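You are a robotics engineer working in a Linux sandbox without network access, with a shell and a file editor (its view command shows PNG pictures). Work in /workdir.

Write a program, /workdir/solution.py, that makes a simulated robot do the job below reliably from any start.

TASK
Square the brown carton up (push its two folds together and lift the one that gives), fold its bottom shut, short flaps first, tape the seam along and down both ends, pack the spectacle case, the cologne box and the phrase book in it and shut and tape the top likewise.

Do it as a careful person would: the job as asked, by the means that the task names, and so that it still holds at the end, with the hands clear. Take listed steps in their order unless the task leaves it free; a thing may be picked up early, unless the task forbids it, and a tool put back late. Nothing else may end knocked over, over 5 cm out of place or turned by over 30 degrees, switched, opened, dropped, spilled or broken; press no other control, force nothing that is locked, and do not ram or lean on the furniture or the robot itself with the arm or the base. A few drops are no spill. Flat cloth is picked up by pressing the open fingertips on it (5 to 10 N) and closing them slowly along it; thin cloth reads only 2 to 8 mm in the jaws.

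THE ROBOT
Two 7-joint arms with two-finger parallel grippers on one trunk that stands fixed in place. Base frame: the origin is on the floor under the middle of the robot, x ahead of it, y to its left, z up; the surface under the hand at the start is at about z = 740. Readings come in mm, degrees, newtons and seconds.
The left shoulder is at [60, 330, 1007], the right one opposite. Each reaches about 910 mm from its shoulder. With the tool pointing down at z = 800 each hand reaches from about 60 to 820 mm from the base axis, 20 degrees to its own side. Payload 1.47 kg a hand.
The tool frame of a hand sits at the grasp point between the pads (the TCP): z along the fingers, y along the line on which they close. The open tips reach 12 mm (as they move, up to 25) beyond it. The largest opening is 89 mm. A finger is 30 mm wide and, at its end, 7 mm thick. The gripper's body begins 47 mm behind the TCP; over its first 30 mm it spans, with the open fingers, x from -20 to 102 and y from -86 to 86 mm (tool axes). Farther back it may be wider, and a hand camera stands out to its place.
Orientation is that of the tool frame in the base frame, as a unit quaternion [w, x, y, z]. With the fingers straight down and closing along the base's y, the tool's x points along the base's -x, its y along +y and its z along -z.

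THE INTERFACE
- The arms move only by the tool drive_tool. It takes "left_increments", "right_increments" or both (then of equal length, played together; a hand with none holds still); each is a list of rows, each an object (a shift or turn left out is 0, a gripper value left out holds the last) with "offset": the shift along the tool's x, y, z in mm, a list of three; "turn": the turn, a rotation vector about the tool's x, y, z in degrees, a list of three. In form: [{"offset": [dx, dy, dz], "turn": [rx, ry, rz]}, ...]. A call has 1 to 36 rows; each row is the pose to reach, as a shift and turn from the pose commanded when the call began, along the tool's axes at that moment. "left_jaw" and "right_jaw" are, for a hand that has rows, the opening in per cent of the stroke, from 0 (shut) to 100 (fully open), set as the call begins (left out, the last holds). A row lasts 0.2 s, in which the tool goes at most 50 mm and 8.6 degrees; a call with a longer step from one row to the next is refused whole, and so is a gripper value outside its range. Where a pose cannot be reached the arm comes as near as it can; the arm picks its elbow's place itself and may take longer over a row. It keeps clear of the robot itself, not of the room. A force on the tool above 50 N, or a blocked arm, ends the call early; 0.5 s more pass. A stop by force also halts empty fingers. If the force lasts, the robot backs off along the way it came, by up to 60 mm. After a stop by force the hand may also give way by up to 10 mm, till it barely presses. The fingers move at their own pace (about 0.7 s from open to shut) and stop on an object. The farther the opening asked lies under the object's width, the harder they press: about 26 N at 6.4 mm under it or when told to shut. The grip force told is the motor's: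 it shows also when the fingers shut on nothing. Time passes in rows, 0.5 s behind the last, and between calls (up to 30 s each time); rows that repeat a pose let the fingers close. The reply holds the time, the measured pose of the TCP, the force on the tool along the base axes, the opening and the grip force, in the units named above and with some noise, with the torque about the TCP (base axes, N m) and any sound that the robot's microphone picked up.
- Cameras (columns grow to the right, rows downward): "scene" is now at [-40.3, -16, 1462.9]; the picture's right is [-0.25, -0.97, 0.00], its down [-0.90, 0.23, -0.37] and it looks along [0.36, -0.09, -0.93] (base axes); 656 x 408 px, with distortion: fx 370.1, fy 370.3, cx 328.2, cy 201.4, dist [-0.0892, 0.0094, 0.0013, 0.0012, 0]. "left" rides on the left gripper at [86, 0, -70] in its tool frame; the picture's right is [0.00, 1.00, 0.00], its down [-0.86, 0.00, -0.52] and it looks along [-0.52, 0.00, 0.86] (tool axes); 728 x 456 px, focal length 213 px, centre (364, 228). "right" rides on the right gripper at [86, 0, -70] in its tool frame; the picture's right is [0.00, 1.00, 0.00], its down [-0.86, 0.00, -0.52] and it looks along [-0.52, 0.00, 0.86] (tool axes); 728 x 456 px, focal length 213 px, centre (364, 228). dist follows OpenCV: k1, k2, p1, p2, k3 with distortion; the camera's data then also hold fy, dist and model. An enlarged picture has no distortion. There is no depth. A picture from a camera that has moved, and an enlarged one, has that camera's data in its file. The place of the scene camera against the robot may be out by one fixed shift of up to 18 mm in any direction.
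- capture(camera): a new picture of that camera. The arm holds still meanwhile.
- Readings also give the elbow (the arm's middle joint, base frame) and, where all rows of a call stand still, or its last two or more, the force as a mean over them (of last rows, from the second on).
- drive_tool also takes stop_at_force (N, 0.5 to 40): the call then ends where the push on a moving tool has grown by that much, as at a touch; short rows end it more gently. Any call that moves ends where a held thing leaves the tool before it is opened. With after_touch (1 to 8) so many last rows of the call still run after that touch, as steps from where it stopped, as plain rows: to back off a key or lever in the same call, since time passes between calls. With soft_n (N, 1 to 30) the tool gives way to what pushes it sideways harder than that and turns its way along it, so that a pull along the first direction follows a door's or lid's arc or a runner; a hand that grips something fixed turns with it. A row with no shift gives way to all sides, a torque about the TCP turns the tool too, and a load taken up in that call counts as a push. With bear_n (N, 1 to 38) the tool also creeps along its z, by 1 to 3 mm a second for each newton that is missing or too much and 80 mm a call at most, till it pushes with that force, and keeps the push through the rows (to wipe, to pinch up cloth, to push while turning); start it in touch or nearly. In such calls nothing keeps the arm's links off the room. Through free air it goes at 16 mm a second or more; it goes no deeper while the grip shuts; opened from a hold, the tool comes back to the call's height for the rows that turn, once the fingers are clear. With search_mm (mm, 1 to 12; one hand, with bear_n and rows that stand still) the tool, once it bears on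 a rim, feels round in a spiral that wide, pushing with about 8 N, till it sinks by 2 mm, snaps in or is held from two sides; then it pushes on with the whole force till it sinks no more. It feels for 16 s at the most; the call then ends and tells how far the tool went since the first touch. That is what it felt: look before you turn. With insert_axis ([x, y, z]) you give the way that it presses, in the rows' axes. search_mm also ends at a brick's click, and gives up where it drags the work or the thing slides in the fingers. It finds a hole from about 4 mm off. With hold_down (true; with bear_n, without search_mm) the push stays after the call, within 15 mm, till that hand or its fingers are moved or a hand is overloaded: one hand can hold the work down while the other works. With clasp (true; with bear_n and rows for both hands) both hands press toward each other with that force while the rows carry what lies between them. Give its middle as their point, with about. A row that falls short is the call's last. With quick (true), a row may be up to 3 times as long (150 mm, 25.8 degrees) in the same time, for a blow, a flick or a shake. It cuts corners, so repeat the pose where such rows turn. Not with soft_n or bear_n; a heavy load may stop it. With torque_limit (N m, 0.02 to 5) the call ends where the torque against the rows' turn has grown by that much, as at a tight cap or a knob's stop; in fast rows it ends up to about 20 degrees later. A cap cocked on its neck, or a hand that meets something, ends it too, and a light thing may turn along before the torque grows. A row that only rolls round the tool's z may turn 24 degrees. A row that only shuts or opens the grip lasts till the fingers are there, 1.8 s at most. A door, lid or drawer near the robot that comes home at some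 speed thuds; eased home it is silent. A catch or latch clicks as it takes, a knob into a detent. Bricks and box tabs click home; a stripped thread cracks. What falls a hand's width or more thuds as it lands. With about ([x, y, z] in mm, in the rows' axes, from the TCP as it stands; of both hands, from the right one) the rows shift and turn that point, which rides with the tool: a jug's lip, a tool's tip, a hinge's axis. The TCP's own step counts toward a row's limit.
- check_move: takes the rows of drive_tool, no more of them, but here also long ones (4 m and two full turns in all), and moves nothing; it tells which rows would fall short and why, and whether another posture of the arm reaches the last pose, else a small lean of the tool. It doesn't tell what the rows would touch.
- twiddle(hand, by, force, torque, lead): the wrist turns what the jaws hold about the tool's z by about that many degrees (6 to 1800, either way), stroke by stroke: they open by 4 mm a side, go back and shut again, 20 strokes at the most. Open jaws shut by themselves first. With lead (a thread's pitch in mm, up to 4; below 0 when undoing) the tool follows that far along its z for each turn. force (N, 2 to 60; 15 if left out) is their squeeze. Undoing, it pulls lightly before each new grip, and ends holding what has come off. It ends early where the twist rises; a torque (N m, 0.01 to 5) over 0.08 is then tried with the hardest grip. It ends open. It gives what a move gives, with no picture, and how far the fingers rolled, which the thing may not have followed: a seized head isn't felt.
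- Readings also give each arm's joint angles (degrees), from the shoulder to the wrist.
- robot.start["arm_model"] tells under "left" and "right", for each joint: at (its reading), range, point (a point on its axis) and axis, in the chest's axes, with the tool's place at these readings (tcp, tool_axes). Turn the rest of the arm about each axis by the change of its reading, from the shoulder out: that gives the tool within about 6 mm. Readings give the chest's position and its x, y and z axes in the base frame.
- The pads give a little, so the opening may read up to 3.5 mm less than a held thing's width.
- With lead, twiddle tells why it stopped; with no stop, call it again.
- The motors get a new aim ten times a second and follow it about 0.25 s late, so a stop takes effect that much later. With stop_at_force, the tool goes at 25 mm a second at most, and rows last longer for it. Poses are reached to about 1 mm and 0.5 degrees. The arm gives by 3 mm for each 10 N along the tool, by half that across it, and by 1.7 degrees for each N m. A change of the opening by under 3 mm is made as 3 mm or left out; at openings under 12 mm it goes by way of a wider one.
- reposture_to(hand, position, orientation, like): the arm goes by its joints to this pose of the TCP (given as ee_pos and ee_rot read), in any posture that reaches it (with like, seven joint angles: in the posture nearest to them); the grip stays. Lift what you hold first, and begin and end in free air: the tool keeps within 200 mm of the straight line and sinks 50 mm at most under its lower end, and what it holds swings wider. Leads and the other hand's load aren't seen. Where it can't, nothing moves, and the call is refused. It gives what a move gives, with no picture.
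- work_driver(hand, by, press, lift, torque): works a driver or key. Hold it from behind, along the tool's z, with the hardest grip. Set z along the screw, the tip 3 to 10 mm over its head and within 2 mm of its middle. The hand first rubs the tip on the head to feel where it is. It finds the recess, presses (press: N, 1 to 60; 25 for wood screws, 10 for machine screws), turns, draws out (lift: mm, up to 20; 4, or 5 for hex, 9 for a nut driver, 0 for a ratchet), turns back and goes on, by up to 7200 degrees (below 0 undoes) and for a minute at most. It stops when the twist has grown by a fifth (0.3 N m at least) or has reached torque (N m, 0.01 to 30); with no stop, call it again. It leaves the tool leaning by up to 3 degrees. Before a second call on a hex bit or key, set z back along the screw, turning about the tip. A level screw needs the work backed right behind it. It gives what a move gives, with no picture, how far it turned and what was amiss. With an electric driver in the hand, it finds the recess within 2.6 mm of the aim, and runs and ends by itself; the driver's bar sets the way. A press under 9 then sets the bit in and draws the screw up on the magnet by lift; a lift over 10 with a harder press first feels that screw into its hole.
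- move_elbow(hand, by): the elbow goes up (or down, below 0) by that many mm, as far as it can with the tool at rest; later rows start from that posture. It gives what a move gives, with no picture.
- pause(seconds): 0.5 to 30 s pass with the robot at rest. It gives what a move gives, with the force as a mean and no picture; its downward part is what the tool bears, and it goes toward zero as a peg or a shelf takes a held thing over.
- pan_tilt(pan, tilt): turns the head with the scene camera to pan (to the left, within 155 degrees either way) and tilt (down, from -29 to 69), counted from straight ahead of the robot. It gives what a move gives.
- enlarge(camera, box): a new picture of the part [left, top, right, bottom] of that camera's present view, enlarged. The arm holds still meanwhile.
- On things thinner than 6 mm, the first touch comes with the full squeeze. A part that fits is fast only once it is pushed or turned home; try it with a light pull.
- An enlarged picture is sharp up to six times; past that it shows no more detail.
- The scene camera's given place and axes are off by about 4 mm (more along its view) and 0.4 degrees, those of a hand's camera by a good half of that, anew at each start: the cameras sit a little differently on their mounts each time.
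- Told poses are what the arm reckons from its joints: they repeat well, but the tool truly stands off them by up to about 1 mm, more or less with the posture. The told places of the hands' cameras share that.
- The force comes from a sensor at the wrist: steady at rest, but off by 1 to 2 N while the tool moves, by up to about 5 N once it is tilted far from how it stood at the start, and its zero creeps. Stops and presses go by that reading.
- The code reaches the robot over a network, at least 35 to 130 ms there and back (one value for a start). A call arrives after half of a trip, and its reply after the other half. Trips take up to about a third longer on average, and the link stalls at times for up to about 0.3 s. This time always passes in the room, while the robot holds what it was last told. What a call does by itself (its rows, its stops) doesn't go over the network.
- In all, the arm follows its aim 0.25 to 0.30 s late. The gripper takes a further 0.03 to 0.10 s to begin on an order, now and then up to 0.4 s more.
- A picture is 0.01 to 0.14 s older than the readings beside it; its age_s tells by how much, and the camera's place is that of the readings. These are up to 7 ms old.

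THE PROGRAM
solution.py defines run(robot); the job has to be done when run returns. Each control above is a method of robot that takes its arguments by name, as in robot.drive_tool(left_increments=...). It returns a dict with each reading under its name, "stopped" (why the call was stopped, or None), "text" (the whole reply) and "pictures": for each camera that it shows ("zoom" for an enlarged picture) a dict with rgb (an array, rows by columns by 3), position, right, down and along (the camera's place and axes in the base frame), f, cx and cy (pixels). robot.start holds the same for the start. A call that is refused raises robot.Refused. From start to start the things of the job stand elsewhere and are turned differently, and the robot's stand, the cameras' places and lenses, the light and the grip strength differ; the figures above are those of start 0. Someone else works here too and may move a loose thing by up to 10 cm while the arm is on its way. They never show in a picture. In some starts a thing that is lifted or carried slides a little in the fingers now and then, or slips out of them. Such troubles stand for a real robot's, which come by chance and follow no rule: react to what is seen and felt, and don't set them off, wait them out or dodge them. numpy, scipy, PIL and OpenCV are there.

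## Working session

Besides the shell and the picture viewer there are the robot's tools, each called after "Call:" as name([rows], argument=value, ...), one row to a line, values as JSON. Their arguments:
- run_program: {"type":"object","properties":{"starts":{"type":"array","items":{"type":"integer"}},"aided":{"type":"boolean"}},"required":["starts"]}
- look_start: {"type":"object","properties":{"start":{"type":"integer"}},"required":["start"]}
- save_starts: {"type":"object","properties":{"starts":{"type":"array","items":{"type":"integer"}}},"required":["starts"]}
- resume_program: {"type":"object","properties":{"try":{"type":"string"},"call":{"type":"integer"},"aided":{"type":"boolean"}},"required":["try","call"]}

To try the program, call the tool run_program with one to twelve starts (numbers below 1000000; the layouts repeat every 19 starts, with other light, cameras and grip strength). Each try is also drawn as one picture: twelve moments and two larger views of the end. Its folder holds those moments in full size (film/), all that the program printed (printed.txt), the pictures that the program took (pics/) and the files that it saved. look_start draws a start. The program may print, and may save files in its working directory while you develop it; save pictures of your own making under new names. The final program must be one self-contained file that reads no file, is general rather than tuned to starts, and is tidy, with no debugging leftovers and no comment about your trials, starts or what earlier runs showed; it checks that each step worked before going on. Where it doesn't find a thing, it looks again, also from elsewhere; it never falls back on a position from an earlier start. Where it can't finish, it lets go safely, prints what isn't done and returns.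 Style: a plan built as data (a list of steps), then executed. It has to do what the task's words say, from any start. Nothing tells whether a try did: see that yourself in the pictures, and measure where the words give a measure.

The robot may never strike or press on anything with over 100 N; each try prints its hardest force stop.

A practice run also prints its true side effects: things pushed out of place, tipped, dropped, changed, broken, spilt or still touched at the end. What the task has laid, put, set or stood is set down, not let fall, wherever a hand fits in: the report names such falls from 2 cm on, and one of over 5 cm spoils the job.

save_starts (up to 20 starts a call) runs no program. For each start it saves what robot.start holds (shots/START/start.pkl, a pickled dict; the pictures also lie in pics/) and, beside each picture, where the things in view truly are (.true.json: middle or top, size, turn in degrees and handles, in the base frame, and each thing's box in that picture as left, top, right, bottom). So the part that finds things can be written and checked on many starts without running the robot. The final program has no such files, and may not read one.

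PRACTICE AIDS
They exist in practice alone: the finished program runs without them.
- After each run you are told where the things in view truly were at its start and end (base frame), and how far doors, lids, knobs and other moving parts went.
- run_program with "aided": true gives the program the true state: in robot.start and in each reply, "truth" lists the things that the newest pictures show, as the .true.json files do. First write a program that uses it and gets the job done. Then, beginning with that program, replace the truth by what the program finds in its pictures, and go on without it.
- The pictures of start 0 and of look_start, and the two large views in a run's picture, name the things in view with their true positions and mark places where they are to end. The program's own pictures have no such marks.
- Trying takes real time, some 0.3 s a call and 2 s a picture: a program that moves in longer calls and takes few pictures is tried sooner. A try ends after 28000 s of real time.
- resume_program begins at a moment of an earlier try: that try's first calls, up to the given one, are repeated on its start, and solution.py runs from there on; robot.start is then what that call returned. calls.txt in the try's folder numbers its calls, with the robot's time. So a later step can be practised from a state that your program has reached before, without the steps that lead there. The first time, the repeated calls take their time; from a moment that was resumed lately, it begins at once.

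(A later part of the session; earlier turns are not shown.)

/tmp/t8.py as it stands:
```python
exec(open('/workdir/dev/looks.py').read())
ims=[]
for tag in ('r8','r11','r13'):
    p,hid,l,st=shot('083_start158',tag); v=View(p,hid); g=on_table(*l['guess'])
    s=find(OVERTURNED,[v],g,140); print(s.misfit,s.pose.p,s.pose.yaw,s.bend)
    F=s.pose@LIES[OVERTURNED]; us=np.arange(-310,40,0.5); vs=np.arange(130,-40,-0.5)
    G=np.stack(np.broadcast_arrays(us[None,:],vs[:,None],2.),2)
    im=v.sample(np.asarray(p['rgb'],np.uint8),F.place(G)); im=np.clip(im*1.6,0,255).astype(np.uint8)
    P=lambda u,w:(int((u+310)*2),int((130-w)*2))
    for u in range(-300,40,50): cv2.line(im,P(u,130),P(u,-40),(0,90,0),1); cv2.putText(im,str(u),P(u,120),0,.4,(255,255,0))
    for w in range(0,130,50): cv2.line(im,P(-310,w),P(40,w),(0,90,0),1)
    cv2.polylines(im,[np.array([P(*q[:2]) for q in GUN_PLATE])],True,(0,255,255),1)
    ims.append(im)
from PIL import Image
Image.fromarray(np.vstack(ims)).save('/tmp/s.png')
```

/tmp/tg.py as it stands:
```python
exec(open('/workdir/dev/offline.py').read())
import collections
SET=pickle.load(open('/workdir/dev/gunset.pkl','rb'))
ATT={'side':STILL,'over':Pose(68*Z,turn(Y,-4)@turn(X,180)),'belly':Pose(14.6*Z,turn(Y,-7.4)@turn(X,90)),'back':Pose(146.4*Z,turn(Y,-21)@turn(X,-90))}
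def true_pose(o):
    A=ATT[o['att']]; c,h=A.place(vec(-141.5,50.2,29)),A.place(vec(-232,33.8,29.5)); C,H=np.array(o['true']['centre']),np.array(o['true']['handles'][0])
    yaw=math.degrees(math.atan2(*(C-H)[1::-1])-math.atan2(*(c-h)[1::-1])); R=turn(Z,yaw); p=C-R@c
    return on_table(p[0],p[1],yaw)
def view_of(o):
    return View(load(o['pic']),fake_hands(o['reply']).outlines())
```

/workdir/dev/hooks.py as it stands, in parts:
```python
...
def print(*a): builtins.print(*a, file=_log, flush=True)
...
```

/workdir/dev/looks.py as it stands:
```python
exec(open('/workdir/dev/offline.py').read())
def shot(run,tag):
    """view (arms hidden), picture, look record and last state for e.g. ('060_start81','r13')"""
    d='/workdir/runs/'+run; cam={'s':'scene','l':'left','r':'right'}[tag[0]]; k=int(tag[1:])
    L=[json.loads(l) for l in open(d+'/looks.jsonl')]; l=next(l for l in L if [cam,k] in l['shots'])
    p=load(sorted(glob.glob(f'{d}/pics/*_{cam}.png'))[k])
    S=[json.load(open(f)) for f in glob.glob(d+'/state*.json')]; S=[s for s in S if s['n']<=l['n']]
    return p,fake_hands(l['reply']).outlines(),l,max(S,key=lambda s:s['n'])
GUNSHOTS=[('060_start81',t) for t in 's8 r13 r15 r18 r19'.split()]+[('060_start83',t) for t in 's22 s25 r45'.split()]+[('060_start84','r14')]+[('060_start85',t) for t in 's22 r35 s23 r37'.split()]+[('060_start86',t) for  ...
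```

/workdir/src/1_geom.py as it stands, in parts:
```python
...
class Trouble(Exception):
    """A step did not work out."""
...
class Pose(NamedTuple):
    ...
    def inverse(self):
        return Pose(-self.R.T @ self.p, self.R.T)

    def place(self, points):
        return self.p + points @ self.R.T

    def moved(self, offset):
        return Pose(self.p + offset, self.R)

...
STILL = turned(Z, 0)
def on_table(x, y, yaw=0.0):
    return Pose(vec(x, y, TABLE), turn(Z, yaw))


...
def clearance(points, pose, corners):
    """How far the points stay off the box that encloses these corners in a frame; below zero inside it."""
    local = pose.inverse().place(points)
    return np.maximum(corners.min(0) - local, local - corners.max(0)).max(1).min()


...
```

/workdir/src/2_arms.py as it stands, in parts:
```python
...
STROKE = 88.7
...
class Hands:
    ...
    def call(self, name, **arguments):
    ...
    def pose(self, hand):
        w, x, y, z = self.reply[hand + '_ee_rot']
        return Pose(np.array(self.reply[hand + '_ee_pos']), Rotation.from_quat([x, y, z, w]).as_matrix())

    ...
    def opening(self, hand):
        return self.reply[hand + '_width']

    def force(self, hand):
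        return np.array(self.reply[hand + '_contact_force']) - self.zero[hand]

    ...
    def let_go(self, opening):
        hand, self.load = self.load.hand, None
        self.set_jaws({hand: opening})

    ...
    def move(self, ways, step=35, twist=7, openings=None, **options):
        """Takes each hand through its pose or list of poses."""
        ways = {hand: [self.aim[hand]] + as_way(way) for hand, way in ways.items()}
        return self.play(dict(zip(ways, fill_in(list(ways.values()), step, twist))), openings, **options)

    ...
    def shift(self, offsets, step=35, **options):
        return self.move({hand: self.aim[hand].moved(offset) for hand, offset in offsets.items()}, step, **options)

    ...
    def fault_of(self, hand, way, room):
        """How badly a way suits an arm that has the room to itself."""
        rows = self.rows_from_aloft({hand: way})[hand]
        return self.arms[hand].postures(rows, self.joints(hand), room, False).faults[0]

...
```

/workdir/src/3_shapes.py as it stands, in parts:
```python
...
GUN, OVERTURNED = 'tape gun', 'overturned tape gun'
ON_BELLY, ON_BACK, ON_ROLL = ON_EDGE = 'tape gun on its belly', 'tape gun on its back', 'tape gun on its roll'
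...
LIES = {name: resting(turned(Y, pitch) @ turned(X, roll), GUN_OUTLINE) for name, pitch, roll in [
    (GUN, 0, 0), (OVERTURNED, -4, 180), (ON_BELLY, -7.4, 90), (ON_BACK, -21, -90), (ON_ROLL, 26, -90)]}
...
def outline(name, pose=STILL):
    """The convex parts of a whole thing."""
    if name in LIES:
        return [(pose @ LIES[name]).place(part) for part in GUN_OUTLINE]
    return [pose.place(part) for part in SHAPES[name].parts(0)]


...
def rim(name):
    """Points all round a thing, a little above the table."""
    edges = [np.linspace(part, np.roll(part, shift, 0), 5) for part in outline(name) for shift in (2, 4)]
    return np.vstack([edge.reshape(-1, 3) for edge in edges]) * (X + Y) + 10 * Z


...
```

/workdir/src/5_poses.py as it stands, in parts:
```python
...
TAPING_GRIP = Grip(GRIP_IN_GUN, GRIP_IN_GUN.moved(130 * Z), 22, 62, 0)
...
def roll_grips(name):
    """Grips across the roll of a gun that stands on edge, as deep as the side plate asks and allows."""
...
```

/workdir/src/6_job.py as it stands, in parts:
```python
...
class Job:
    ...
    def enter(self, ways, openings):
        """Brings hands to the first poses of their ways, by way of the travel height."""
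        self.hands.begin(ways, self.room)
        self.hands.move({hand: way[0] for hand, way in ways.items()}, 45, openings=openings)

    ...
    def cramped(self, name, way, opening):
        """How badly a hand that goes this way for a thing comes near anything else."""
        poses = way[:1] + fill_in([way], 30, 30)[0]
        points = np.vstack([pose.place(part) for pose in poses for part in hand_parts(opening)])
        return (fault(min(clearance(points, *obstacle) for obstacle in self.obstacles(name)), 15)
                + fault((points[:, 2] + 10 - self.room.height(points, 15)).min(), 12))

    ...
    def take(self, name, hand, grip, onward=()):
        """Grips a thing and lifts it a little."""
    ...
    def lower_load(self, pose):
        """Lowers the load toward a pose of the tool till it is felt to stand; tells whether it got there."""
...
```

View /tmp/s.png

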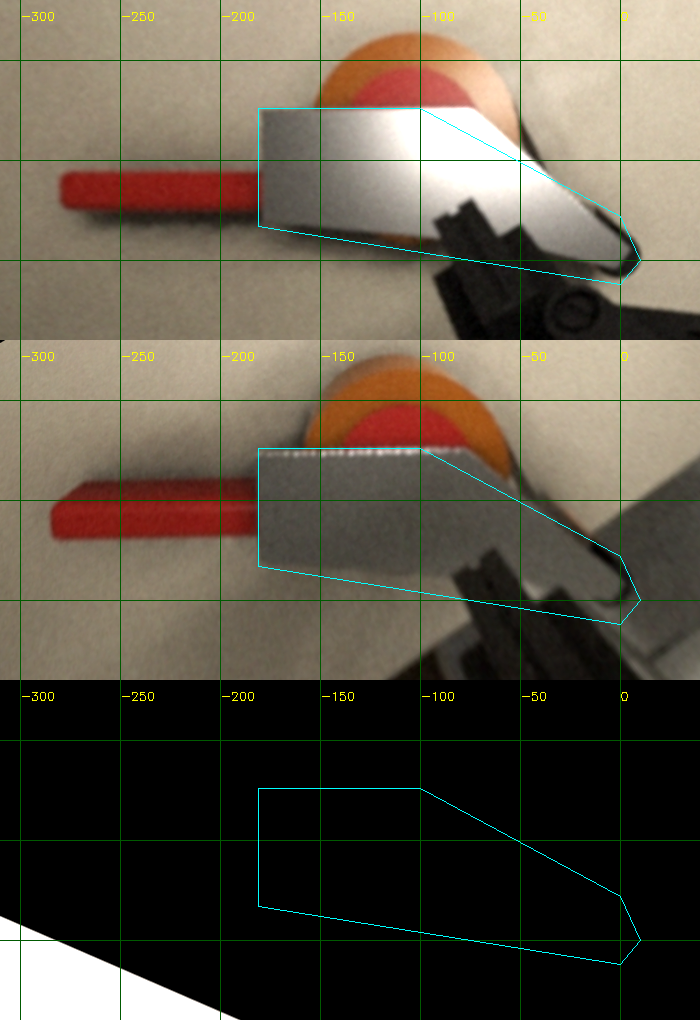

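```bash
cd /workdir; dev/do <<'E'
sub(S,"(-100, 76, 2), (0, 22, 2), (10, 0, 2), (0, -12, 2)]","(-73, 76, 2), (0, 20, 2), (10, 0, 2), (0, -10, 2)]")
E
python3 /tmp/t8.py; cat dev/gunset.py | head -30; cat /tmp/t3.py | head -30
```

```text
0.1919609570355542 [ 400.2 -651.2  740. ] 122.3751537550887 0.024231066493849485
0.034040693059150695 [ 321.1 -591.7  740. ] 123.57576751015802 9.013066257642366
1.0 [ 511.1 -856.7  740. ] -77.64767281290446 0.0
import glob,json,pickle,numpy as np,collections
out=[]
for d in sorted(glob.glob('/workdir/runs/0[5-9]*')+glob.glob('/workdir/runs/1*')):
    try: looks=[json.loads(l) for l in open(d+'/looks.jsonl')]; T=[json.loads(l) for l in open(d+'/truth.jsonl')]
    except Exception: continue
    if not looks or 'reply' not in looks[0]: continue
    G=[(x['n'],t) for x in T for t in x['truth'] if 'gun' in t['name']]
    C=[(x['n'],t) for x in T for t in x['truth'] if t['name']=='brown carton']
    log=open(d+'/log.txt').read().split('\n')
    import re
    drops=sorted({int(m) for l in log for m in re.findall(r'check_load.*call (\d+)',l)})
    pics={c:sorted(glob.glob(f'{d}/pics/*_{c}.png'),key=lambda p:int(p.split('/')[-1].split('_')[0])) for c in('scene','left','right')}
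    seen=set(); last={}
    for k in looks:
        if 'gun' not in k['shape']: last[k['shape']]=k['true'] or k['guess']
        if 'gun' not in k['shape'] or k['shape']=='tape gun' or k['load'] or tuple(k['shots'][0]) in seen: continue
        seen.add(tuple(k['shots'][0])); n=k['n']
        lo=max([x for x in drops if x<=n],default=0); hi=min([x for x in drops if x>n],default=9999)
        g=[(abs(m-n),t) for m,t in G if lo<m<hi and t['centre'][2]<800 and abs(m-n)<45]
        if not g: continue
        t=min(g,key=lambda x:x[0])[1]; c,s=k['shots'][0]
        if s>=len(pics[c]): continue
        att='side' if t['tilt']<5 else 'over' if t['tilt']>170 else ('belly' if t['handles'][0][2]<765 else 'back') if t['tilt']==90 else 'other'
        out.append(dict(run=d.split('/')[-1],n=n,pic=pics[c][s],cam=c,reply=k['reply'],true=t,att=att,guess=k['guess'],reach=k['reach'],others=dict(last),dn=min(g,key=lambda x:x[0])[0]))
pickle.dump(out,open('/workdir/dev/gunset.pkl','wb'))
print(len(out)); 
for k,v in collections.Counter((o['run'],o['att'],tuple(int(x) for x in o['true']['centre'][:2]),o['true']['yaw']) for o in out).items(): print(k,v)
exec(open('/tmp/tg.py').read())
NAME=dict(side=GUN,over=OVERTURNED,belly=ON_BELLY,back=ON_BACK)
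want=[a.split(':') for a in sys.argv[1:]]
rows=[[],[]]
for run,pic in want:
    o=next(o for o in SET if o['run'].startswith(run[:3]) and o['run'].endswith(run[3:]) and pic in o['pic']); v=view_of(o); name=NAME[o['att']]
    p=load(o['pic']); c=np.array(o['true']['centre']); uv=v.project(c); r=170*v.f/v.depth(c); rgb=p['rgb']
    if p.get('dist') is not None:
        given, ideal = (np.array([[fx, 0, v.centre[0]], [0, fy, v.centre[1]], Z]) for fx, fy in ((p['f'], p['fy']), (v.f, v.f)))
        rgb=cv2.undistort(rgb,given,np.array(p['dist'],float),None,ideal)
    size=380; s=size/2/r; M=np.array([[s,0,size/2-uv[0]*s],[0,s,size/2-uv[1]*s]])
    im=cv2.warpAffine(rgb,M,(size,size),flags=cv2.INTER_CUBIC); im=np.clip(im*(230/np.percentile(im,97)),0,255).astype(np.uint8).copy()
    ev=cv2.cvtColor(cv2.warpAffine(np.uint8(127+127*v.evidence(SHAPES[name].colour)),M,(size,size),flags=cv2.INTER_NEAREST),cv2.COLOR_GRAY2RGB)
    fit=find(name,[v],true_pose(o),100)
    for pose,col,t in((true_pose(o),(0,255,0),im),(fit.pose,(255,0,0),ev)):
        m=cv2.warpAffine(v.silhouette(SHAPES[name],pose,0),M,(size,size),flags=cv2.INTER_NEAREST); cv2.drawContours(t,cv2.findContours(m,cv2.RETR_LIST,cv2.CHAIN_APPROX_NONE)[0],-1,col,1)
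    cv2.putText(im,f'{run} {pic} {fit.misfit:.2f}',(3,12),0,.45,(255,255,0),1); rows[0].append(im); rows[1].append(ev)
Image.fromarray(np.vstack([np.hstack(r) for r in rows])).save('/tmp/s.png')
```

```bash
cd /workdir; cat /tmp/tg.py; ls /tmp/t*.py; cat /tmp/t2.py | head -30
```

```text
exec(open('/workdir/dev/offline.py').read())
import collections
SET=pickle.load(open('/workdir/dev/gunset.pkl','rb'))
ATT={'side':STILL,'over':Pose(68*Z,turn(Y,-4)@turn(X,180)),'belly':Pose(14.6*Z,turn(Y,-7.4)@turn(X,90)),'back':Pose(146.4*Z,turn(Y,-21)@turn(X,-90))}
def true_pose(o):
    A=ATT[o['att']]; c,h=A.place(vec(-141.5,50.2,29)),A.place(vec(-232,33.8,29.5)); C,H=np.array(o['true']['centre']),np.array(o['true']['handles'][0])
    yaw=math.degrees(math.atan2(*(C-H)[1::-1])-math.atan2(*(c-h)[1::-1])); R=turn(Z,yaw); p=C-R@c
    return on_table(p[0],p[1],yaw)
def view_of(o):
    return View(load(o['pic']),fake_hands(o['reply']).outlines())
/tmp/t.py
/tmp/t1.py
/tmp/t2.py
/tmp/t3.py
/tmp/t4.py
/tmp/t5.py
/tmp/t6.py
/tmp/t7.py
/tmp/t8.py
/tmp/tg.py
exec(open('/tmp/tg.py').read())
NAME=dict(side=GUN,over=OVERTURNED,belly=ON_BELLY,back=ON_BACK)
MODE=sys.argv[1]
if MODE=='card':
    for n in (OVERTURNED,ON_BELLY,ON_BACK): SHAPES[n]=SHAPES[n]._replace(colour='red tape card')
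if MODE=='neutral':
    ev=View.evidence
    def e2(self,colour):
        e=ev(self,colour)
        if 'tape' in colour: e[(e<0)&(self.distance['card']<self.distance['grey'])]=0
        return e
    View.evidence=e2
pick=[]; cnt=collections.Counter()
BAD={('065_start92','235'),('065_start92','240'),('065_start92','461'),('065_start92','466'),('066_start92','235'),('066_start92','240'),('061_start93','336'),('061_start93','200'),('060_start81','257'),('060_start81','268'),('075_start138','577'),('075_start138','593')}
for o in SET:
    k=(o['run'][3:],o['att'],o['cam'],tuple(x//10 for x in o['true']['centre'][:2]))
    if o['att']=='other' or o['reach']<500 or (o['run'],o['pic'].split('/')[-1][:3]) in BAD: continue
    cnt[k]+=1
    if cnt[k]<=(3 if o['cam']=='scene' and o['att']!='side' else 1): pick.append(o)
def work(o):
    v=view_of(o); T=true_pose(o); c=np.array(o['true']['centre']); uv=v.project(c)
    if not(0<uv[0]<v.light.shape[1] and 0<uv[1]<v.light.shape[0]): return None
    S=json.load(open(sorted(glob.glob(f"/workdir/runs/{o['run']}/state*.json"),key=os.path.getmtime)[-1]))
    for n,p in o['others'].items():
        if n=='spectacle case' or n.endswith('folded'): v.hide(outline(n,on_table(*p)))
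    t=time.time(); res={a:search(n,v,on_table(*o['guess']),800) for a,n in NAME.items()}; t=time.time()-t
    best=min(NAME,key=lambda a:res[a][0]); mid=LIES[NAME[o['att']]].place(vec(-141,50,29)); P=res[o['att']][1]
    e=np.linalg.norm(P.place(mid)-T.place(mid)); dy=(P.yaw-T.yaw+180)%360-180
    return f"{o['run']:13s}{o['pic'].split('/')[-1][:-4]:10s}{o['att']:6s}{'' if best==o['att'] else '->'+best:8s}"+' '.join(f'{res[a][0]:.2f}' for a in NAME)+f'  err {e:4.0f} {dy:4.0f} vis {v.shows_whole(NAME[o["att"]],T):d}'
from multiprocessing import Pool
```

```bash
cd /workdir; time python3 /tmp/t2.py none 2>&1 | awk '{printf "%s\n",$0}' | head -70
```

```text
078_start158 199_scene back          0.43 0.58 0.48 0.04  err   21    1 vis 1
078_start158 201_scene back          1.12 0.28 0.24 0.18  err   27    5 vis 0
078_start158 203_scene back          0.42 0.48 0.56 0.05  err   21    1 vis 1
078_start158 210_left  back          1.12 0.37 0.15 0.15  err    3   -4 vis 0
078_start158 215_right back          0.61 0.52 0.38 0.10  err    5    0 vis 1
061_start92  187_scene belly         0.30 0.35 0.02 0.46  err    5    2 vis 1
061_start92  189_scene belly         0.31 0.37 0.02 0.46  err    4    2 vis 1
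061_start92  191_scene belly         0.32 0.36 0.02 0.43  err    5    2 vis 1
061_start92  261_left  belly         0.61 0.21 0.02 0.27  err    3    1 vis 1
061_start92  266_right belly         1.12 0.50 0.18 0.29  err    4    0 vis 0
065_start92  226_scene belly         0.52 0.34 0.02 0.43  err    5    1 vis 1
065_start92  228_scene belly         0.51 0.50 0.02 0.40  err    6    1 vis 1
065_start92  230_scene belly         0.57 0.31 0.02 0.43  err    4    1 vis 1
065_start92  264_left  belly ->back  1.12 0.29 0.18 0.06  err    5    0 vis 0
065_start92  269_right belly         1.12 0.49 0.15 0.29  err    3    1 vis 0
065_start92  384_scene belly         0.31 0.38 0.02 0.47  err    5    2 vis 1
065_start92  386_scene belly         0.31 0.37 0.02 0.45  err    6    2 vis 1
065_start92  388_scene belly         0.29 0.36 0.02 0.47  err    5    2 vis 1
065_start92  428_left  belly         0.59 0.47 0.02 0.32  err    2    2 vis 1
065_start92  407_right belly         0.44 0.46 0.22 0.41  err    0   -1 vis 0
066_start92  226_scene belly         0.42 0.43 0.02 0.44  err    6    2 vis 1
066_start92  228_scene belly         0.42 0.45 0.02 0.49  err    7    2 vis 1
066_start92  230_scene belly         0.40 0.33 0.02 0.43  err    5    2 vis 1
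066_start92  250_right belly         0.49 0.38 0.20 0.32  err    1    0 vis 0
078_start154 276_scene belly         0.32 0.36 0.02 0.33  err   14    2 vis 1
078_start154 278_scene belly         0.33 0.39 0.14 0.37  err   18    2 vis 0
078_start154 280_scene belly         0.32 0.33 0.02 0.34  err   17    1 vis 1
078_start154 292_right belly         0.17 0.52 0.02 0.40  err    7    1 vis 1
056_start56  212_scene over  ->back  0.34 0.25 0.65 0.24  err   10    5 vis 1
057_start56  213_scene over  ->back  0.17 0.37 0.15 0.13  err  574 -131 vis 1
060_start81  259_scene over  ->side  1.12 1.12 1.12 1.12  err  104   -7 vis 0
060_start81  261_scene over  ->side  1.12 1.12 1.12 1.12  err  125   33 vis 0
060_start81  263_scene over  ->side  1.12 1.12 1.12 1.12  err  104   -7 vis 0
060_start81  273_right over          0.19 0.04 1.12 0.24  err    6    1 vis 1
060_start83  530_scene over          0.47 0.03 0.59 0.36  err   21    1 vis 1
060_start83  532_scene over          0.46 0.02 0.60 0.37  err   16    2 vis 1
060_start83  534_scene over          0.28 0.02 0.30 0.33  err   17    0 vis 1
060_start83  541_left  over          0.40 0.14 0.39 0.39  err    9   -5 vis 0
060_start83  546_right over          0.49 0.16 0.60 0.60  err    4    0 vis 0
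060_start83  556_scene over          0.61 0.03 0.59 0.36  err   19    1 vis 1
060_start83  558_scene over          0.62 0.03 0.60 0.37  err   17    1 vis 1
060_start83  560_scene over          0.17 0.02 0.19 0.20  err   18    1 vis 1
060_start83  567_left  over          0.41 0.14 0.42 0.39  err   11   -5 vis 0
060_start83  572_right over          0.51 0.16 0.69 0.61  err    7    0 vis 0
060_start83  582_scene over          0.54 0.03 0.64 0.44  err   22    1 vis 1
060_start83  584_scene over          0.70 0.03 0.60 0.38  err   19    1 vis 1
060_start83  586_scene over          0.21 0.02 0.26 0.23  err   19    1 vis 1
060_start83  588_scene over          0.32 0.03 0.63 0.33  err   22    0 vis 1
060_start83  593_left  over          0.32 0.14 0.36 0.38  err   10   -4 vis 0
060_start83  598_right over          0.52 0.16 0.50 0.64  err    4    0 vis 0
060_start83  608_scene over          0.63 0.02 0.62 0.43  err   20    1 vis 1
060_start83  610_scene over          0.59 0.02 0.62 0.45  err   21    0 vis 1
060_start83  619_left  over          0.28 0.14 0.39 0.51  err    7   -4 vis 0
060_start83  624_right over          0.51 0.17 0.71 0.61  err    6    0 vis 0
060_start83  634_scene over          0.73 0.03 0.61 0.41  err   19    1 vis 1
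060_start83  636_scene over          0.52 0.03 0.61 0.40  err   18    1 vis 1
060_start83  638_scene over          0.21 0.03 0.22 0.21  err   18    0 vis 1
060_start83  645_left  over          0.27 0.14 0.41 0.44  err   10   -3 vis 0
060_start83  650_right over          0.51 0.17 0.64 0.60  err    7    0 vis 0
060_start85  609_scene over          0.38 0.03 0.43 0.47  err   19    2 vis 1
060_start85  630_scene over          0.49 0.03 0.56 0.42  err   30    1 vis 1
060_start86  605_scene over          0.37 0.02 0.43 0.47  err   23    1 vis 1
061_start90  261_scene over          0.33 0.15 0.53 0.42  err   12    2 vis 0
061_start93  202_scene over  ->side  0.27 1.00 1.12 1.12  err  414   98 vis 0
061_start93  204_scene over  ->side  1.00 1.00 1.00 1.00  err  308   96 vis 0
061_start93  206_scene over  ->side  0.26 0.31 1.00 1.00  err   10    1 vis 0
061_start93  211_left  over          1.12 0.18 0.20 0.19  err    6    0 vis 0
061_start93  216_right over          0.32 0.02 0.30 0.22  err    4    2 vis 1
061_start93  340_scene over  ->side  0.02 0.39 0.24 0.29  err  330  110 vis 1
075_start138 665_scene over          0.55 0.03 0.70 0.55  err   16    1 vis 1
real	1m49.818s
user	3m32.045s
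sys	0m0.775s
```

```bash
cd /workdir; cat > dev/x_edge2.py <<'E'
import random
def gunpeek(job, tag):
    if tag not in ('tilted', 'touch', 'open', 'lies', 'hangs', 'set', 'end'): return
    r = job.hands.call('capture', camera='scene'); t = [t for t in r.get('truth') or [] if 'gun' in t['name']]
    r = job.hands.call('capture', camera='right'); t += [t for t in r.get('truth') or [] if 'gun' in t['name']]
    h = job.hands
    print('   gun', tag, *([t[0]['centre'], t[0]['yaw'], t[0]['tilt']] if t else []), 'F', h.force('right'), 'w', h.opening('right'), h.pose('right').p)
peek = lambda job, tag='': gunpeek(job, tag)
def stand_on_edge(job):
    rng = random.Random(); h = job.hands
    job.take(GUN, 'right', TAPING_GRIP)
    spot = on_table(600, -660, 15); down = spot @ LIES[ON_ROLL] @ TAPING_GRIP.tool; away = (down @ STILL.moved(-60 * Z)).moved(20 * Z)
    job.enter({'right': [down.moved(120 * Z), down, away]}, {})
    job.lower_load(down); h.let_go(75); h.move({'right': away}, 5); peek(job, 'set')
    del job.things[GUN]; job.things[ON_ROLL] = spot
    goal = rng.choice([ON_BACK, ON_BACK, ON_ROLL])
    hand, grip = 'right', roll_grips(ON_ROLL)[0]
    for _ in range(200):
        there = on_table(rng.uniform(330, 640), rng.uniform(-780, -480), rng.uniform(-180, 180)) @ STILL.moved(130 * X)
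        down = there @ LIES[goal] @ LIES[ON_ROLL].inverse() @ grip.tool
        pts = there.place(rim(goal))
        if pts[:, 0].min() > job.room.front + 10 and pts[:, 0].max() < 740 and clearance(pts, job.carton, np.vstack(outline(job.shape))) > 30 and job.cramped(ON_ROLL, [down.moved(90 * Z), down], STROKE) < 1 and h.fault_of('right', [down.moved(90 * Z), down], job.room) < 1: break
    print('   PLACE', goal, there.p, there.yaw)
    job.take(ON_ROLL, hand, grip)
    job.enter({'right': [down.moved(90 * Z), down]}, {})
    job.lower_load(down); h.let_go(STROKE); h.shift({'right': 100 * Z}, 8); peek(job, 'set')
_mp = make_plan
def make_plan(job):
    plan = _mp(job); first = [True]
    def fail_once():
        if first:
            first.pop(); stand_on_edge(job); raise Trouble('stood on edge')
    return plan[:4] + [plan[4]._replace(actions=[fail_once] + plan[4].actions[:1] + [job.put_back, partial(peek, job, 'end')], check=None)]
E
dev/build quiet to=5 extra=dev/x_edge2.py
```

```text
(no output)
```

Call:
run_program(starts=[165,166,167,168], aided=true)

```text
start 165: the program ran to its end; ended at 470 s after 270 calls; force stops 0; side effects: none; picture: runs/084_start165/film.png
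truly, at the start (base frame, mm): brown carton middle [514.0, -129.0, 742.0], turned -87.0 degrees; spectacle case middle [381.0, 82.0, 757.0], turned -142.0 degrees; brown carton inside top [472.0, -132.0, 813.0], turned -87.0 degrees; cologne box middle [624.0, 48.0, 758.0], turned 109.0 degrees; phrase book middle [637.0, 174.0, 753.0], turned -96.0 degrees; brown carton front bottom flap middle [430.0, -134.0, 742.0], turned to 0.0 degrees (shut 90.0, open 0.0); brown carton left bottom flap middle [432.0, -99.0, 748.0], turned to 0.0 degrees (shut 90.0, open 0.0); brown carton back bottom flap middle [439.0, -274.0, 751.0], turned to 0.0 degrees (shut 90.0, open 0.0); brown carton left wall middle [512.0, -94.0, 748.0], turned to 2.0 degrees (shut 90.0, open 0.0); brown carton back wall middle [522.0, -269.0, 751.0], turned to 178.0 degrees (shut 90.0, open 0.0); brown carton left top flap middle [592.0, -89.0, 748.0], turned to 0.0 degrees (shut 90.0, open 0.0); brown carton front top flap middle [598.0, -124.0, 742.0], turned to 0.0 degrees (shut 90.0, open 0.0); brown carton back top flap middle [606.0, -264.0, 751.0], turned to 0.0 degrees (shut 90.0, open 0.0); carton leaflet middle [767.0, -259.0, 873.0], turned -89.0 degrees; red tape gun middle [488.0, -467.0, 769.0], turned -6.0 degrees; grey paperback book middle [780.0, 420.0, 1055.0], turned -84.0 degrees
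truly, at the end (base frame, mm): brown carton middle [320.0, -247.0, 859.0], turned -93.0 degrees; spectacle case middle [381.0, 82.0, 757.0], turned -142.0 degrees; brown carton inside top [392.0, -250.0, 901.0], turned -93.0 degrees; cologne box middle [624.0, 48.0, 758.0], turned 109.0 degrees; phrase book middle [637.0, 174.0, 753.0], turned -96.0 degrees; red tape gun middle [488.0, -465.0, 769.0], turned -6.0 degrees; brown carton right wall middle [387.0, -360.0, 859.0], turned to 87.2 degrees (shut 90.0, open 0.0); brown carton right top flap middle [386.0, -360.0, 779.0], turned to 0.0 degrees (shut 90.0, open 0.0); brown carton right bottom flap middle [390.0, -325.0, 902.0], turned to 92.7 degrees (shut 90.0, open 0.0); brown carton back wall middle [463.0, -260.0, 859.0], turned to 92.8 degrees (shut 90.0, open 0.0); brown carton back top flap middle [462.0, -260.0, 775.0], turned to 2.0 degrees (shut 90.0, open 0.0); brown carton back bottom flap middle [434.0, -259.0, 928.0], turned to 53.2 degrees (shut 90.0, open 0.0); brown carton front top flap middle [320.0, -247.0, 775.0], turned to -0.6 degrees (shut 90.0, open 0.0); brown carton front bottom flap middle [348.0, -248.0, 929.0], turned to 53.0 degrees (shut 90.0, open 0.0); brown carton left bottom flap middle [393.0, -182.0, 898.0], turned to 98.8 degrees (shut 90.0, open 0.0); brown carton left wall middle [396.0, -147.0, 859.0], turned to 87.2 degrees (shut 90.0, open 0.0)
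truly, parts that move: brown carton front bottom flap turns from 90 (shut) to 0 (open) degrees: 0 at the start, 0 to 90 on the way, 53 at the end; brown carton left bottom flap turns from 90 (shut) to 0 (open) degrees: 0 at the start, 0 to 165.6 on the way, 98.8 at the end; brown carton back bottom flap turns from 90 (shut) to 0 (open) degrees: 0 at the start, -0.2 to 90.4 on the way, 53.2 at the end; brown carton left wall turns from 90 (shut) to 0 (open) degrees: 2 at the start, 2 to 127 on the way, 87.2 at the end; brown carton back wall turns from 90 (shut) to 0 (open) degrees: 178 at the start, 53 to 178 on the way, 92.8 at the end; brown carton left top flap turns from 90 (shut) to 0 (open) degrees: 0 at the start, 0 to 0 on the way, 0 at the end; brown carton front top flap turns from 90 (shut) to 0 (open) degrees: 0 at the start, -1.2 to 0.2 on the way, -0.6 at the end; brown carton back top flap turns from 90 (shut) to 0 (open) degrees: 0 at the start, 0 to 3.5 on the way, 2 at the end

start 166: the program ran to its end; ended at 468 s after 259 calls; force stops 0; side effects: none; picture: runs/084_start166/film.png
truly, at the start (base frame, mm): brown carton middle [507.0, -224.0, 742.0], turned -99.0 degrees; spectacle case middle [321.0, 55.0, 757.0], turned 101.0 degrees; brown carton inside top [466.0, -217.0, 813.0], turned -99.0 degrees; cologne box middle [466.0, 5.0, 758.0], turned -130.0 degrees; phrase book middle [619.0, 68.0, 753.0], turned 26.0 degrees; brown carton back bottom flap middle [403.0, -348.0, 751.0], turned to 0.0 degrees (shut 90.0, open 0.0); brown carton front bottom flap middle [425.0, -210.0, 742.0], turned to 0.0 degrees (shut 90.0, open 0.0); brown carton left bottom flap middle [434.0, -176.0, 748.0], turned to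 0.0 degrees (shut 90.0, open 0.0); brown carton back wall middle [485.0, -362.0, 751.0], turned to 178.0 degrees (shut 90.0, open 0.0); brown carton left wall middle [513.0, -189.0, 748.0], turned to 2.0 degrees (shut 90.0, open 0.0); brown carton back top flap middle [568.0, -375.0, 751.0], turned to 0.0 degrees (shut 90.0, open 0.0); brown carton left top flap middle [592.0, -201.0, 748.0], turned to 0.0 degrees (shut 90.0, open 0.0); brown carton front top flap middle [590.0, -237.0, 742.0], turned to 0.0 degrees (shut 90.0, open 0.0); grey paperback book middle [780.0, 320.0, 1055.0], turned -84.0 degrees; cover of the grey paperback book middle [780.0, 320.0, 1069.0], turned to -0.0 degrees (shut 0.0, open 180.0); red tape gun middle [473.0, -552.0, 769.0], turned 2.0 degrees
truly, at the end (base frame, mm): brown carton middle [314.0, -250.0, 859.0], turned -92.0 degrees; spectacle case middle [321.0, 55.0, 757.0], turned 101.0 degrees; brown carton inside top [386.0, -253.0, 901.0], turned -92.0 degrees; cologne box middle [466.0, 5.0, 758.0], turned -130.0 degrees; phrase book middle [619.0, 68.0, 753.0], turned 26.0 degrees; red tape gun middle [474.0, -552.0, 769.0], turned 3.0 degrees; brown carton right wall middle [381.0, -363.0, 859.0], turned to 87.2 degrees (shut 90.0, open 0.0); brown carton right top flap middle [381.0, -363.0, 779.0], turned to 0.4 degrees (shut 90.0, open 0.0); brown carton right bottom flap middle [384.0, -328.0, 901.0], turned to 93.8 degrees (shut 90.0, open 0.0); brown carton back wall middle [457.0, -263.0, 859.0], turned to 92.8 degrees (shut 90.0, open 0.0); brown carton back top flap middle [456.0, -263.0, 775.0], turned to 2.0 degrees (shut 90.0, open 0.0); brown carton back bottom flap middle [429.0, -261.0, 928.0], turned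 to 53.3 degrees (shut 90.0, open 0.0); brown carton front top flap middle [314.0, -250.0, 775.0], turned to -0.5 degrees (shut 90.0, open 0.0); brown carton front bottom flap middle [342.0, -251.0, 929.0], turned to 52.4 degrees (shut 90.0, open 0.0); brown carton left bottom flap middle [387.0, -185.0, 898.0], turned to 97.7 degrees (shut 90.0, open 0.0); brown carton left wall middle [390.0, -150.0, 859.0], turned to 87.2 degrees (shut 90.0, open 0.0)
truly, parts that move: brown carton back bottom flap turns from 90 (shut) to 0 (open) degrees: 0 at the start, 0 to 90.4 on the way, 53.3 at the end; brown carton front bottom flap turns from 90 (shut) to 0 (open) degrees: 0 at the start, 0 to 89.1 on the way, 52.4 at the end; brown carton left bottom flap turns from 90 (shut) to 0 (open) degrees: 0 at the start, 0 to 164.2 on the way, 97.7 at the end; brown carton back wall turns from 90 (shut) to 0 (open) degrees: 178 at the start, 53.5 to 178 on the way, 92.8 at the end; brown carton left wall turns from 90 (shut) to 0 (open) degrees: 2 at the start, 2 to 126.5 on the way, 87.2 at the end; brown carton back top flap turns from 90 (shut) to 0 (open) degrees: 0 at the start, 0 to 3.9 on the way, 2 at the end; brown carton left top flap turns from 90 (shut) to 0 (open) degrees: 0 at the start, 0 to 0 on the way, 0 at the end; brown carton front top flap turns from 90 (shut) to 0 (open) degrees: 0 at the start, -1.4 to 0.7 on the way, -0.5 at the end

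start 167: the program ran to its end; ended at 361 s after 195 calls; force stops 0; side effects: none; picture: runs/084_start167/film.png
truly, at the start (base frame, mm): brown carton middle [554.0, -229.0, 742.0], turned -79.0 degrees; spectacle case middle [402.0, 137.0, 757.0], turned -162.0 degrees; brown carton inside top [513.0, -237.0, 813.0], turned -79.0 degrees; cologne box middle [417.0, -11.0, 758.0], turned -36.0 degrees; phrase book middle [560.0, 0.0, 753.0], turned -30.0 degrees; brown carton back wall middle [581.0, -366.0, 751.0], turned to 178.0 degrees (shut 90.0, open 0.0); brown carton back bottom flap middle [499.0, -383.0, 751.0], turned to 0.0 degrees (shut 90.0, open 0.0); brown carton back top flap middle [663.0, -350.0, 751.0], turned to 0.0 degrees (shut 90.0, open 0.0); brown carton front bottom flap middle [472.0, -245.0, 742.0], turned to 0.0 degrees (shut 90.0, open 0.0); brown carton left wall middle [548.0, -195.0, 748.0], turned to 2.0 degrees (shut 90.0, open 0.0); brown carton left bottom flap middle [469.0, -210.0, 748.0], turned to 0.0 degrees (shut 90.0, open 0.0); brown carton front top flap middle [637.0, -213.0, 742.0], turned to 0.0 degrees (shut 90.0, open 0.0); brown carton left top flap middle [626.0, -179.0, 748.0], turned to 0.0 degrees (shut 90.0, open 0.0); red tape gun middle [652.0, -541.0, 769.0], turned -7.0 degrees; carton leaflet middle [826.0, -192.0, 873.0], turned -92.0 degrees
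truly, at the end (base frame, mm): brown carton middle [315.0, -242.0, 859.0], turned -94.0 degrees; spectacle case middle [402.0, 137.0, 757.0], turned -162.0 degrees; brown carton inside top [387.0, -247.0, 901.0], turned -94.0 degrees; cologne box middle [417.0, -11.0, 758.0], turned -36.0 degrees; phrase book middle [560.0, 0.0, 753.0], turned -30.0 degrees; red tape gun middle [652.0, -542.0, 769.0], turned -7.0 degrees; brown carton right wall middle [379.0, -355.0, 859.0], turned to 88.2 degrees (shut 90.0, open 0.0); brown carton right top flap middle [379.0, -355.0, 779.0], turned to 0.0 degrees (shut 90.0, open 0.0); brown carton right bottom flap middle [383.0, -320.0, 899.0], turned to 96.1 degrees (shut 90.0, open 0.0); brown carton back wall middle [458.0, -256.0, 859.0], turned to 91.8 degrees (shut 90.0, open 0.0); brown carton back top flap middle [458.0, -256.0, 775.0], turned to -0.2 degrees (shut 90.0, open 0.0); brown carton back bottom flap middle [430.0, -254.0, 928.0], turned to 53.4 degrees (shut 90.0, open 0.0); brown carton front bottom flap middle [344.0, -244.0, 929.0], turned to 53.2 degrees (shut 90.0, open 0.0); brown carton front top flap middle [316.0, -242.0, 775.0], turned to 1.6 degrees (shut 90.0, open 0.0); carton leaflet middle [826.0, -192.0, 873.0], turned -92.0 degrees; brown carton left bottom flap middle [391.0, -178.0, 900.0], turned to 94.6 degrees (shut 90.0, open 0.0)
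truly, parts that move: brown carton back wall turns from 90 (shut) to 0 (open) degrees: 178 at the start, 52.9 to 178 on the way, 91.8 at the end; brown carton back bottom flap turns from 90 (shut) to 0 (open) degrees: 0 at the start, 0 to 90.6 on the way, 53.4 at the end; brown carton back top flap turns from 90 (shut) to 0 (open) degrees: 0 at the start, -0.2 to 0.3 on the way, -0.2 at the end; brown carton front bottom flap turns from 90 (shut) to 0 (open) degrees: 0 at the start, 0 to 90.3 on the way, 53.2 at the end; brown carton left wall turns from 90 (shut) to 0 (open) degrees: 2 at the start, 2 to 127.1 on the way, 88.2 at the end; brown carton left bottom flap turns from 90 (shut) to 0 (open) degrees: 0 at the start, 0 to 162.4 on the way, 94.6 at the end; brown carton front top flap turns from 90 (shut) to 0 (open) degrees: 0 at the start, 0 to 1.6 on the way, 1.6 at the end; brown carton left top flap turns from 90 (shut) to 0 (open) degrees: 0 at the start, 0 to 0 on the way, 0 at the end

start 168: the program ran to its end; ended at 504 s after 261 calls; force stops 0; side effects: none; picture: runs/084_start168/film.png
truly, at the start (base frame, mm): brown carton middle [481.0, -174.0, 742.0], turned -102.0 degrees; spectacle case middle [335.0, 131.0, 757.0], turned 141.0 degrees; brown carton inside top [440.0, -165.0, 813.0], turned -102.0 degrees; cologne box middle [535.0, 173.0, 758.0], turned 83.0 degrees; phrase book middle [505.0, 34.0, 753.0], turned 139.0 degrees; brown carton back bottom flap middle [369.0, -293.0, 751.0], turned to 0.0 degrees (shut 90.0, open 0.0); brown carton back wall middle [451.0, -311.0, 751.0], turned to 178.0 degrees (shut 90.0, open 0.0); brown carton front bottom flap middle [399.0, -157.0, 742.0], turned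 to 0.0 degrees (shut 90.0, open 0.0); brown carton left bottom flap middle [410.0, -123.0, 748.0], turned to 0.0 degrees (shut 90.0, open 0.0); brown carton left wall middle [488.0, -140.0, 748.0], turned to 2.0 degrees (shut 90.0, open 0.0); brown carton back top flap middle [533.0, -329.0, 751.0], turned to 0.0 degrees (shut 90.0, open 0.0); brown carton front top flap middle [563.0, -192.0, 742.0], turned to 0.0 degrees (shut 90.0, open 0.0); brown carton left top flap middle [567.0, -157.0, 748.0], turned to 0.0 degrees (shut 90.0, open 0.0); grey paperback book middle [730.0, 370.0, 1055.0], turned -84.0 degrees; front half of the grey paperback book middle [730.0, 370.0, 1064.0], turned to -0.0 degrees (shut 0.0, open 180.0); cover of the grey paperback book middle [730.0, 370.0, 1069.0], turned to -0.0 degrees (shut 0.0, open 180.0)
truly, at the end (base frame, mm): brown carton middle [319.0, -246.0, 859.0], turned -93.0 degrees; spectacle case middle [335.0, 131.0, 757.0], turned 141.0 degrees; brown carton inside top [390.0, -250.0, 901.0], turned -93.0 degrees; cologne box middle [535.0, 173.0, 758.0], turned 83.0 degrees; phrase book middle [505.0, 34.0, 753.0], turned 139.0 degrees; brown carton right bottom flap middle [388.0, -325.0, 899.0], turned to 97.4 degrees (shut 90.0, open 0.0); brown carton right wall middle [384.0, -360.0, 859.0], turned to 87.2 degrees (shut 90.0, open 0.0); brown carton front bottom flap middle [347.0, -248.0, 929.0], turned to 52.2 degrees (shut 90.0, open 0.0); brown carton back bottom flap middle [433.0, -259.0, 928.0], turned to 53.4 degrees (shut 90.0, open 0.0); brown carton right top flap middle [384.0, -360.0, 779.0], turned to 0.0 degrees (shut 90.0, open 0.0)
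truly, parts that move: brown carton back bottom flap turns from 90 (shut) to 0 (open) degrees: 0 at the start, 0 to 90.6 on the way, 53.4 at the end; brown carton back wall turns from 90 (shut) to 0 (open) degrees: 178 at the start, 52.9 to 178 on the way, 92.8 at the end; brown carton front bottom flap turns from 90 (shut) to 0 (open) degrees: 0 at the start, 0 to 88.7 on the way, 52.2 at the end; brown carton left bottom flap turns from 90 (shut) to 0 (open) degrees: 0 at the start, 0 to 163 on the way, 97 at the end; brown carton left wall turns from 90 (shut) to 0 (open) degrees: 2 at the start, 2 to 127.1 on the way, 87.2 at the end; brown carton back top flap turns from 90 (shut) to 0 (open) degrees: 0 at the start, 0 to 2.7 on the way, 2 at the end; brown carton front top flap turns from 90 (shut) to 0 (open) degrees: 0 at the start, -1 to 0.4 on the way, -0.7 at the end; brown carton left top flap turns from 90 (shut) to 0 (open) degrees: 0 at the start, 0 to 0 on the way, 0 at the end
```

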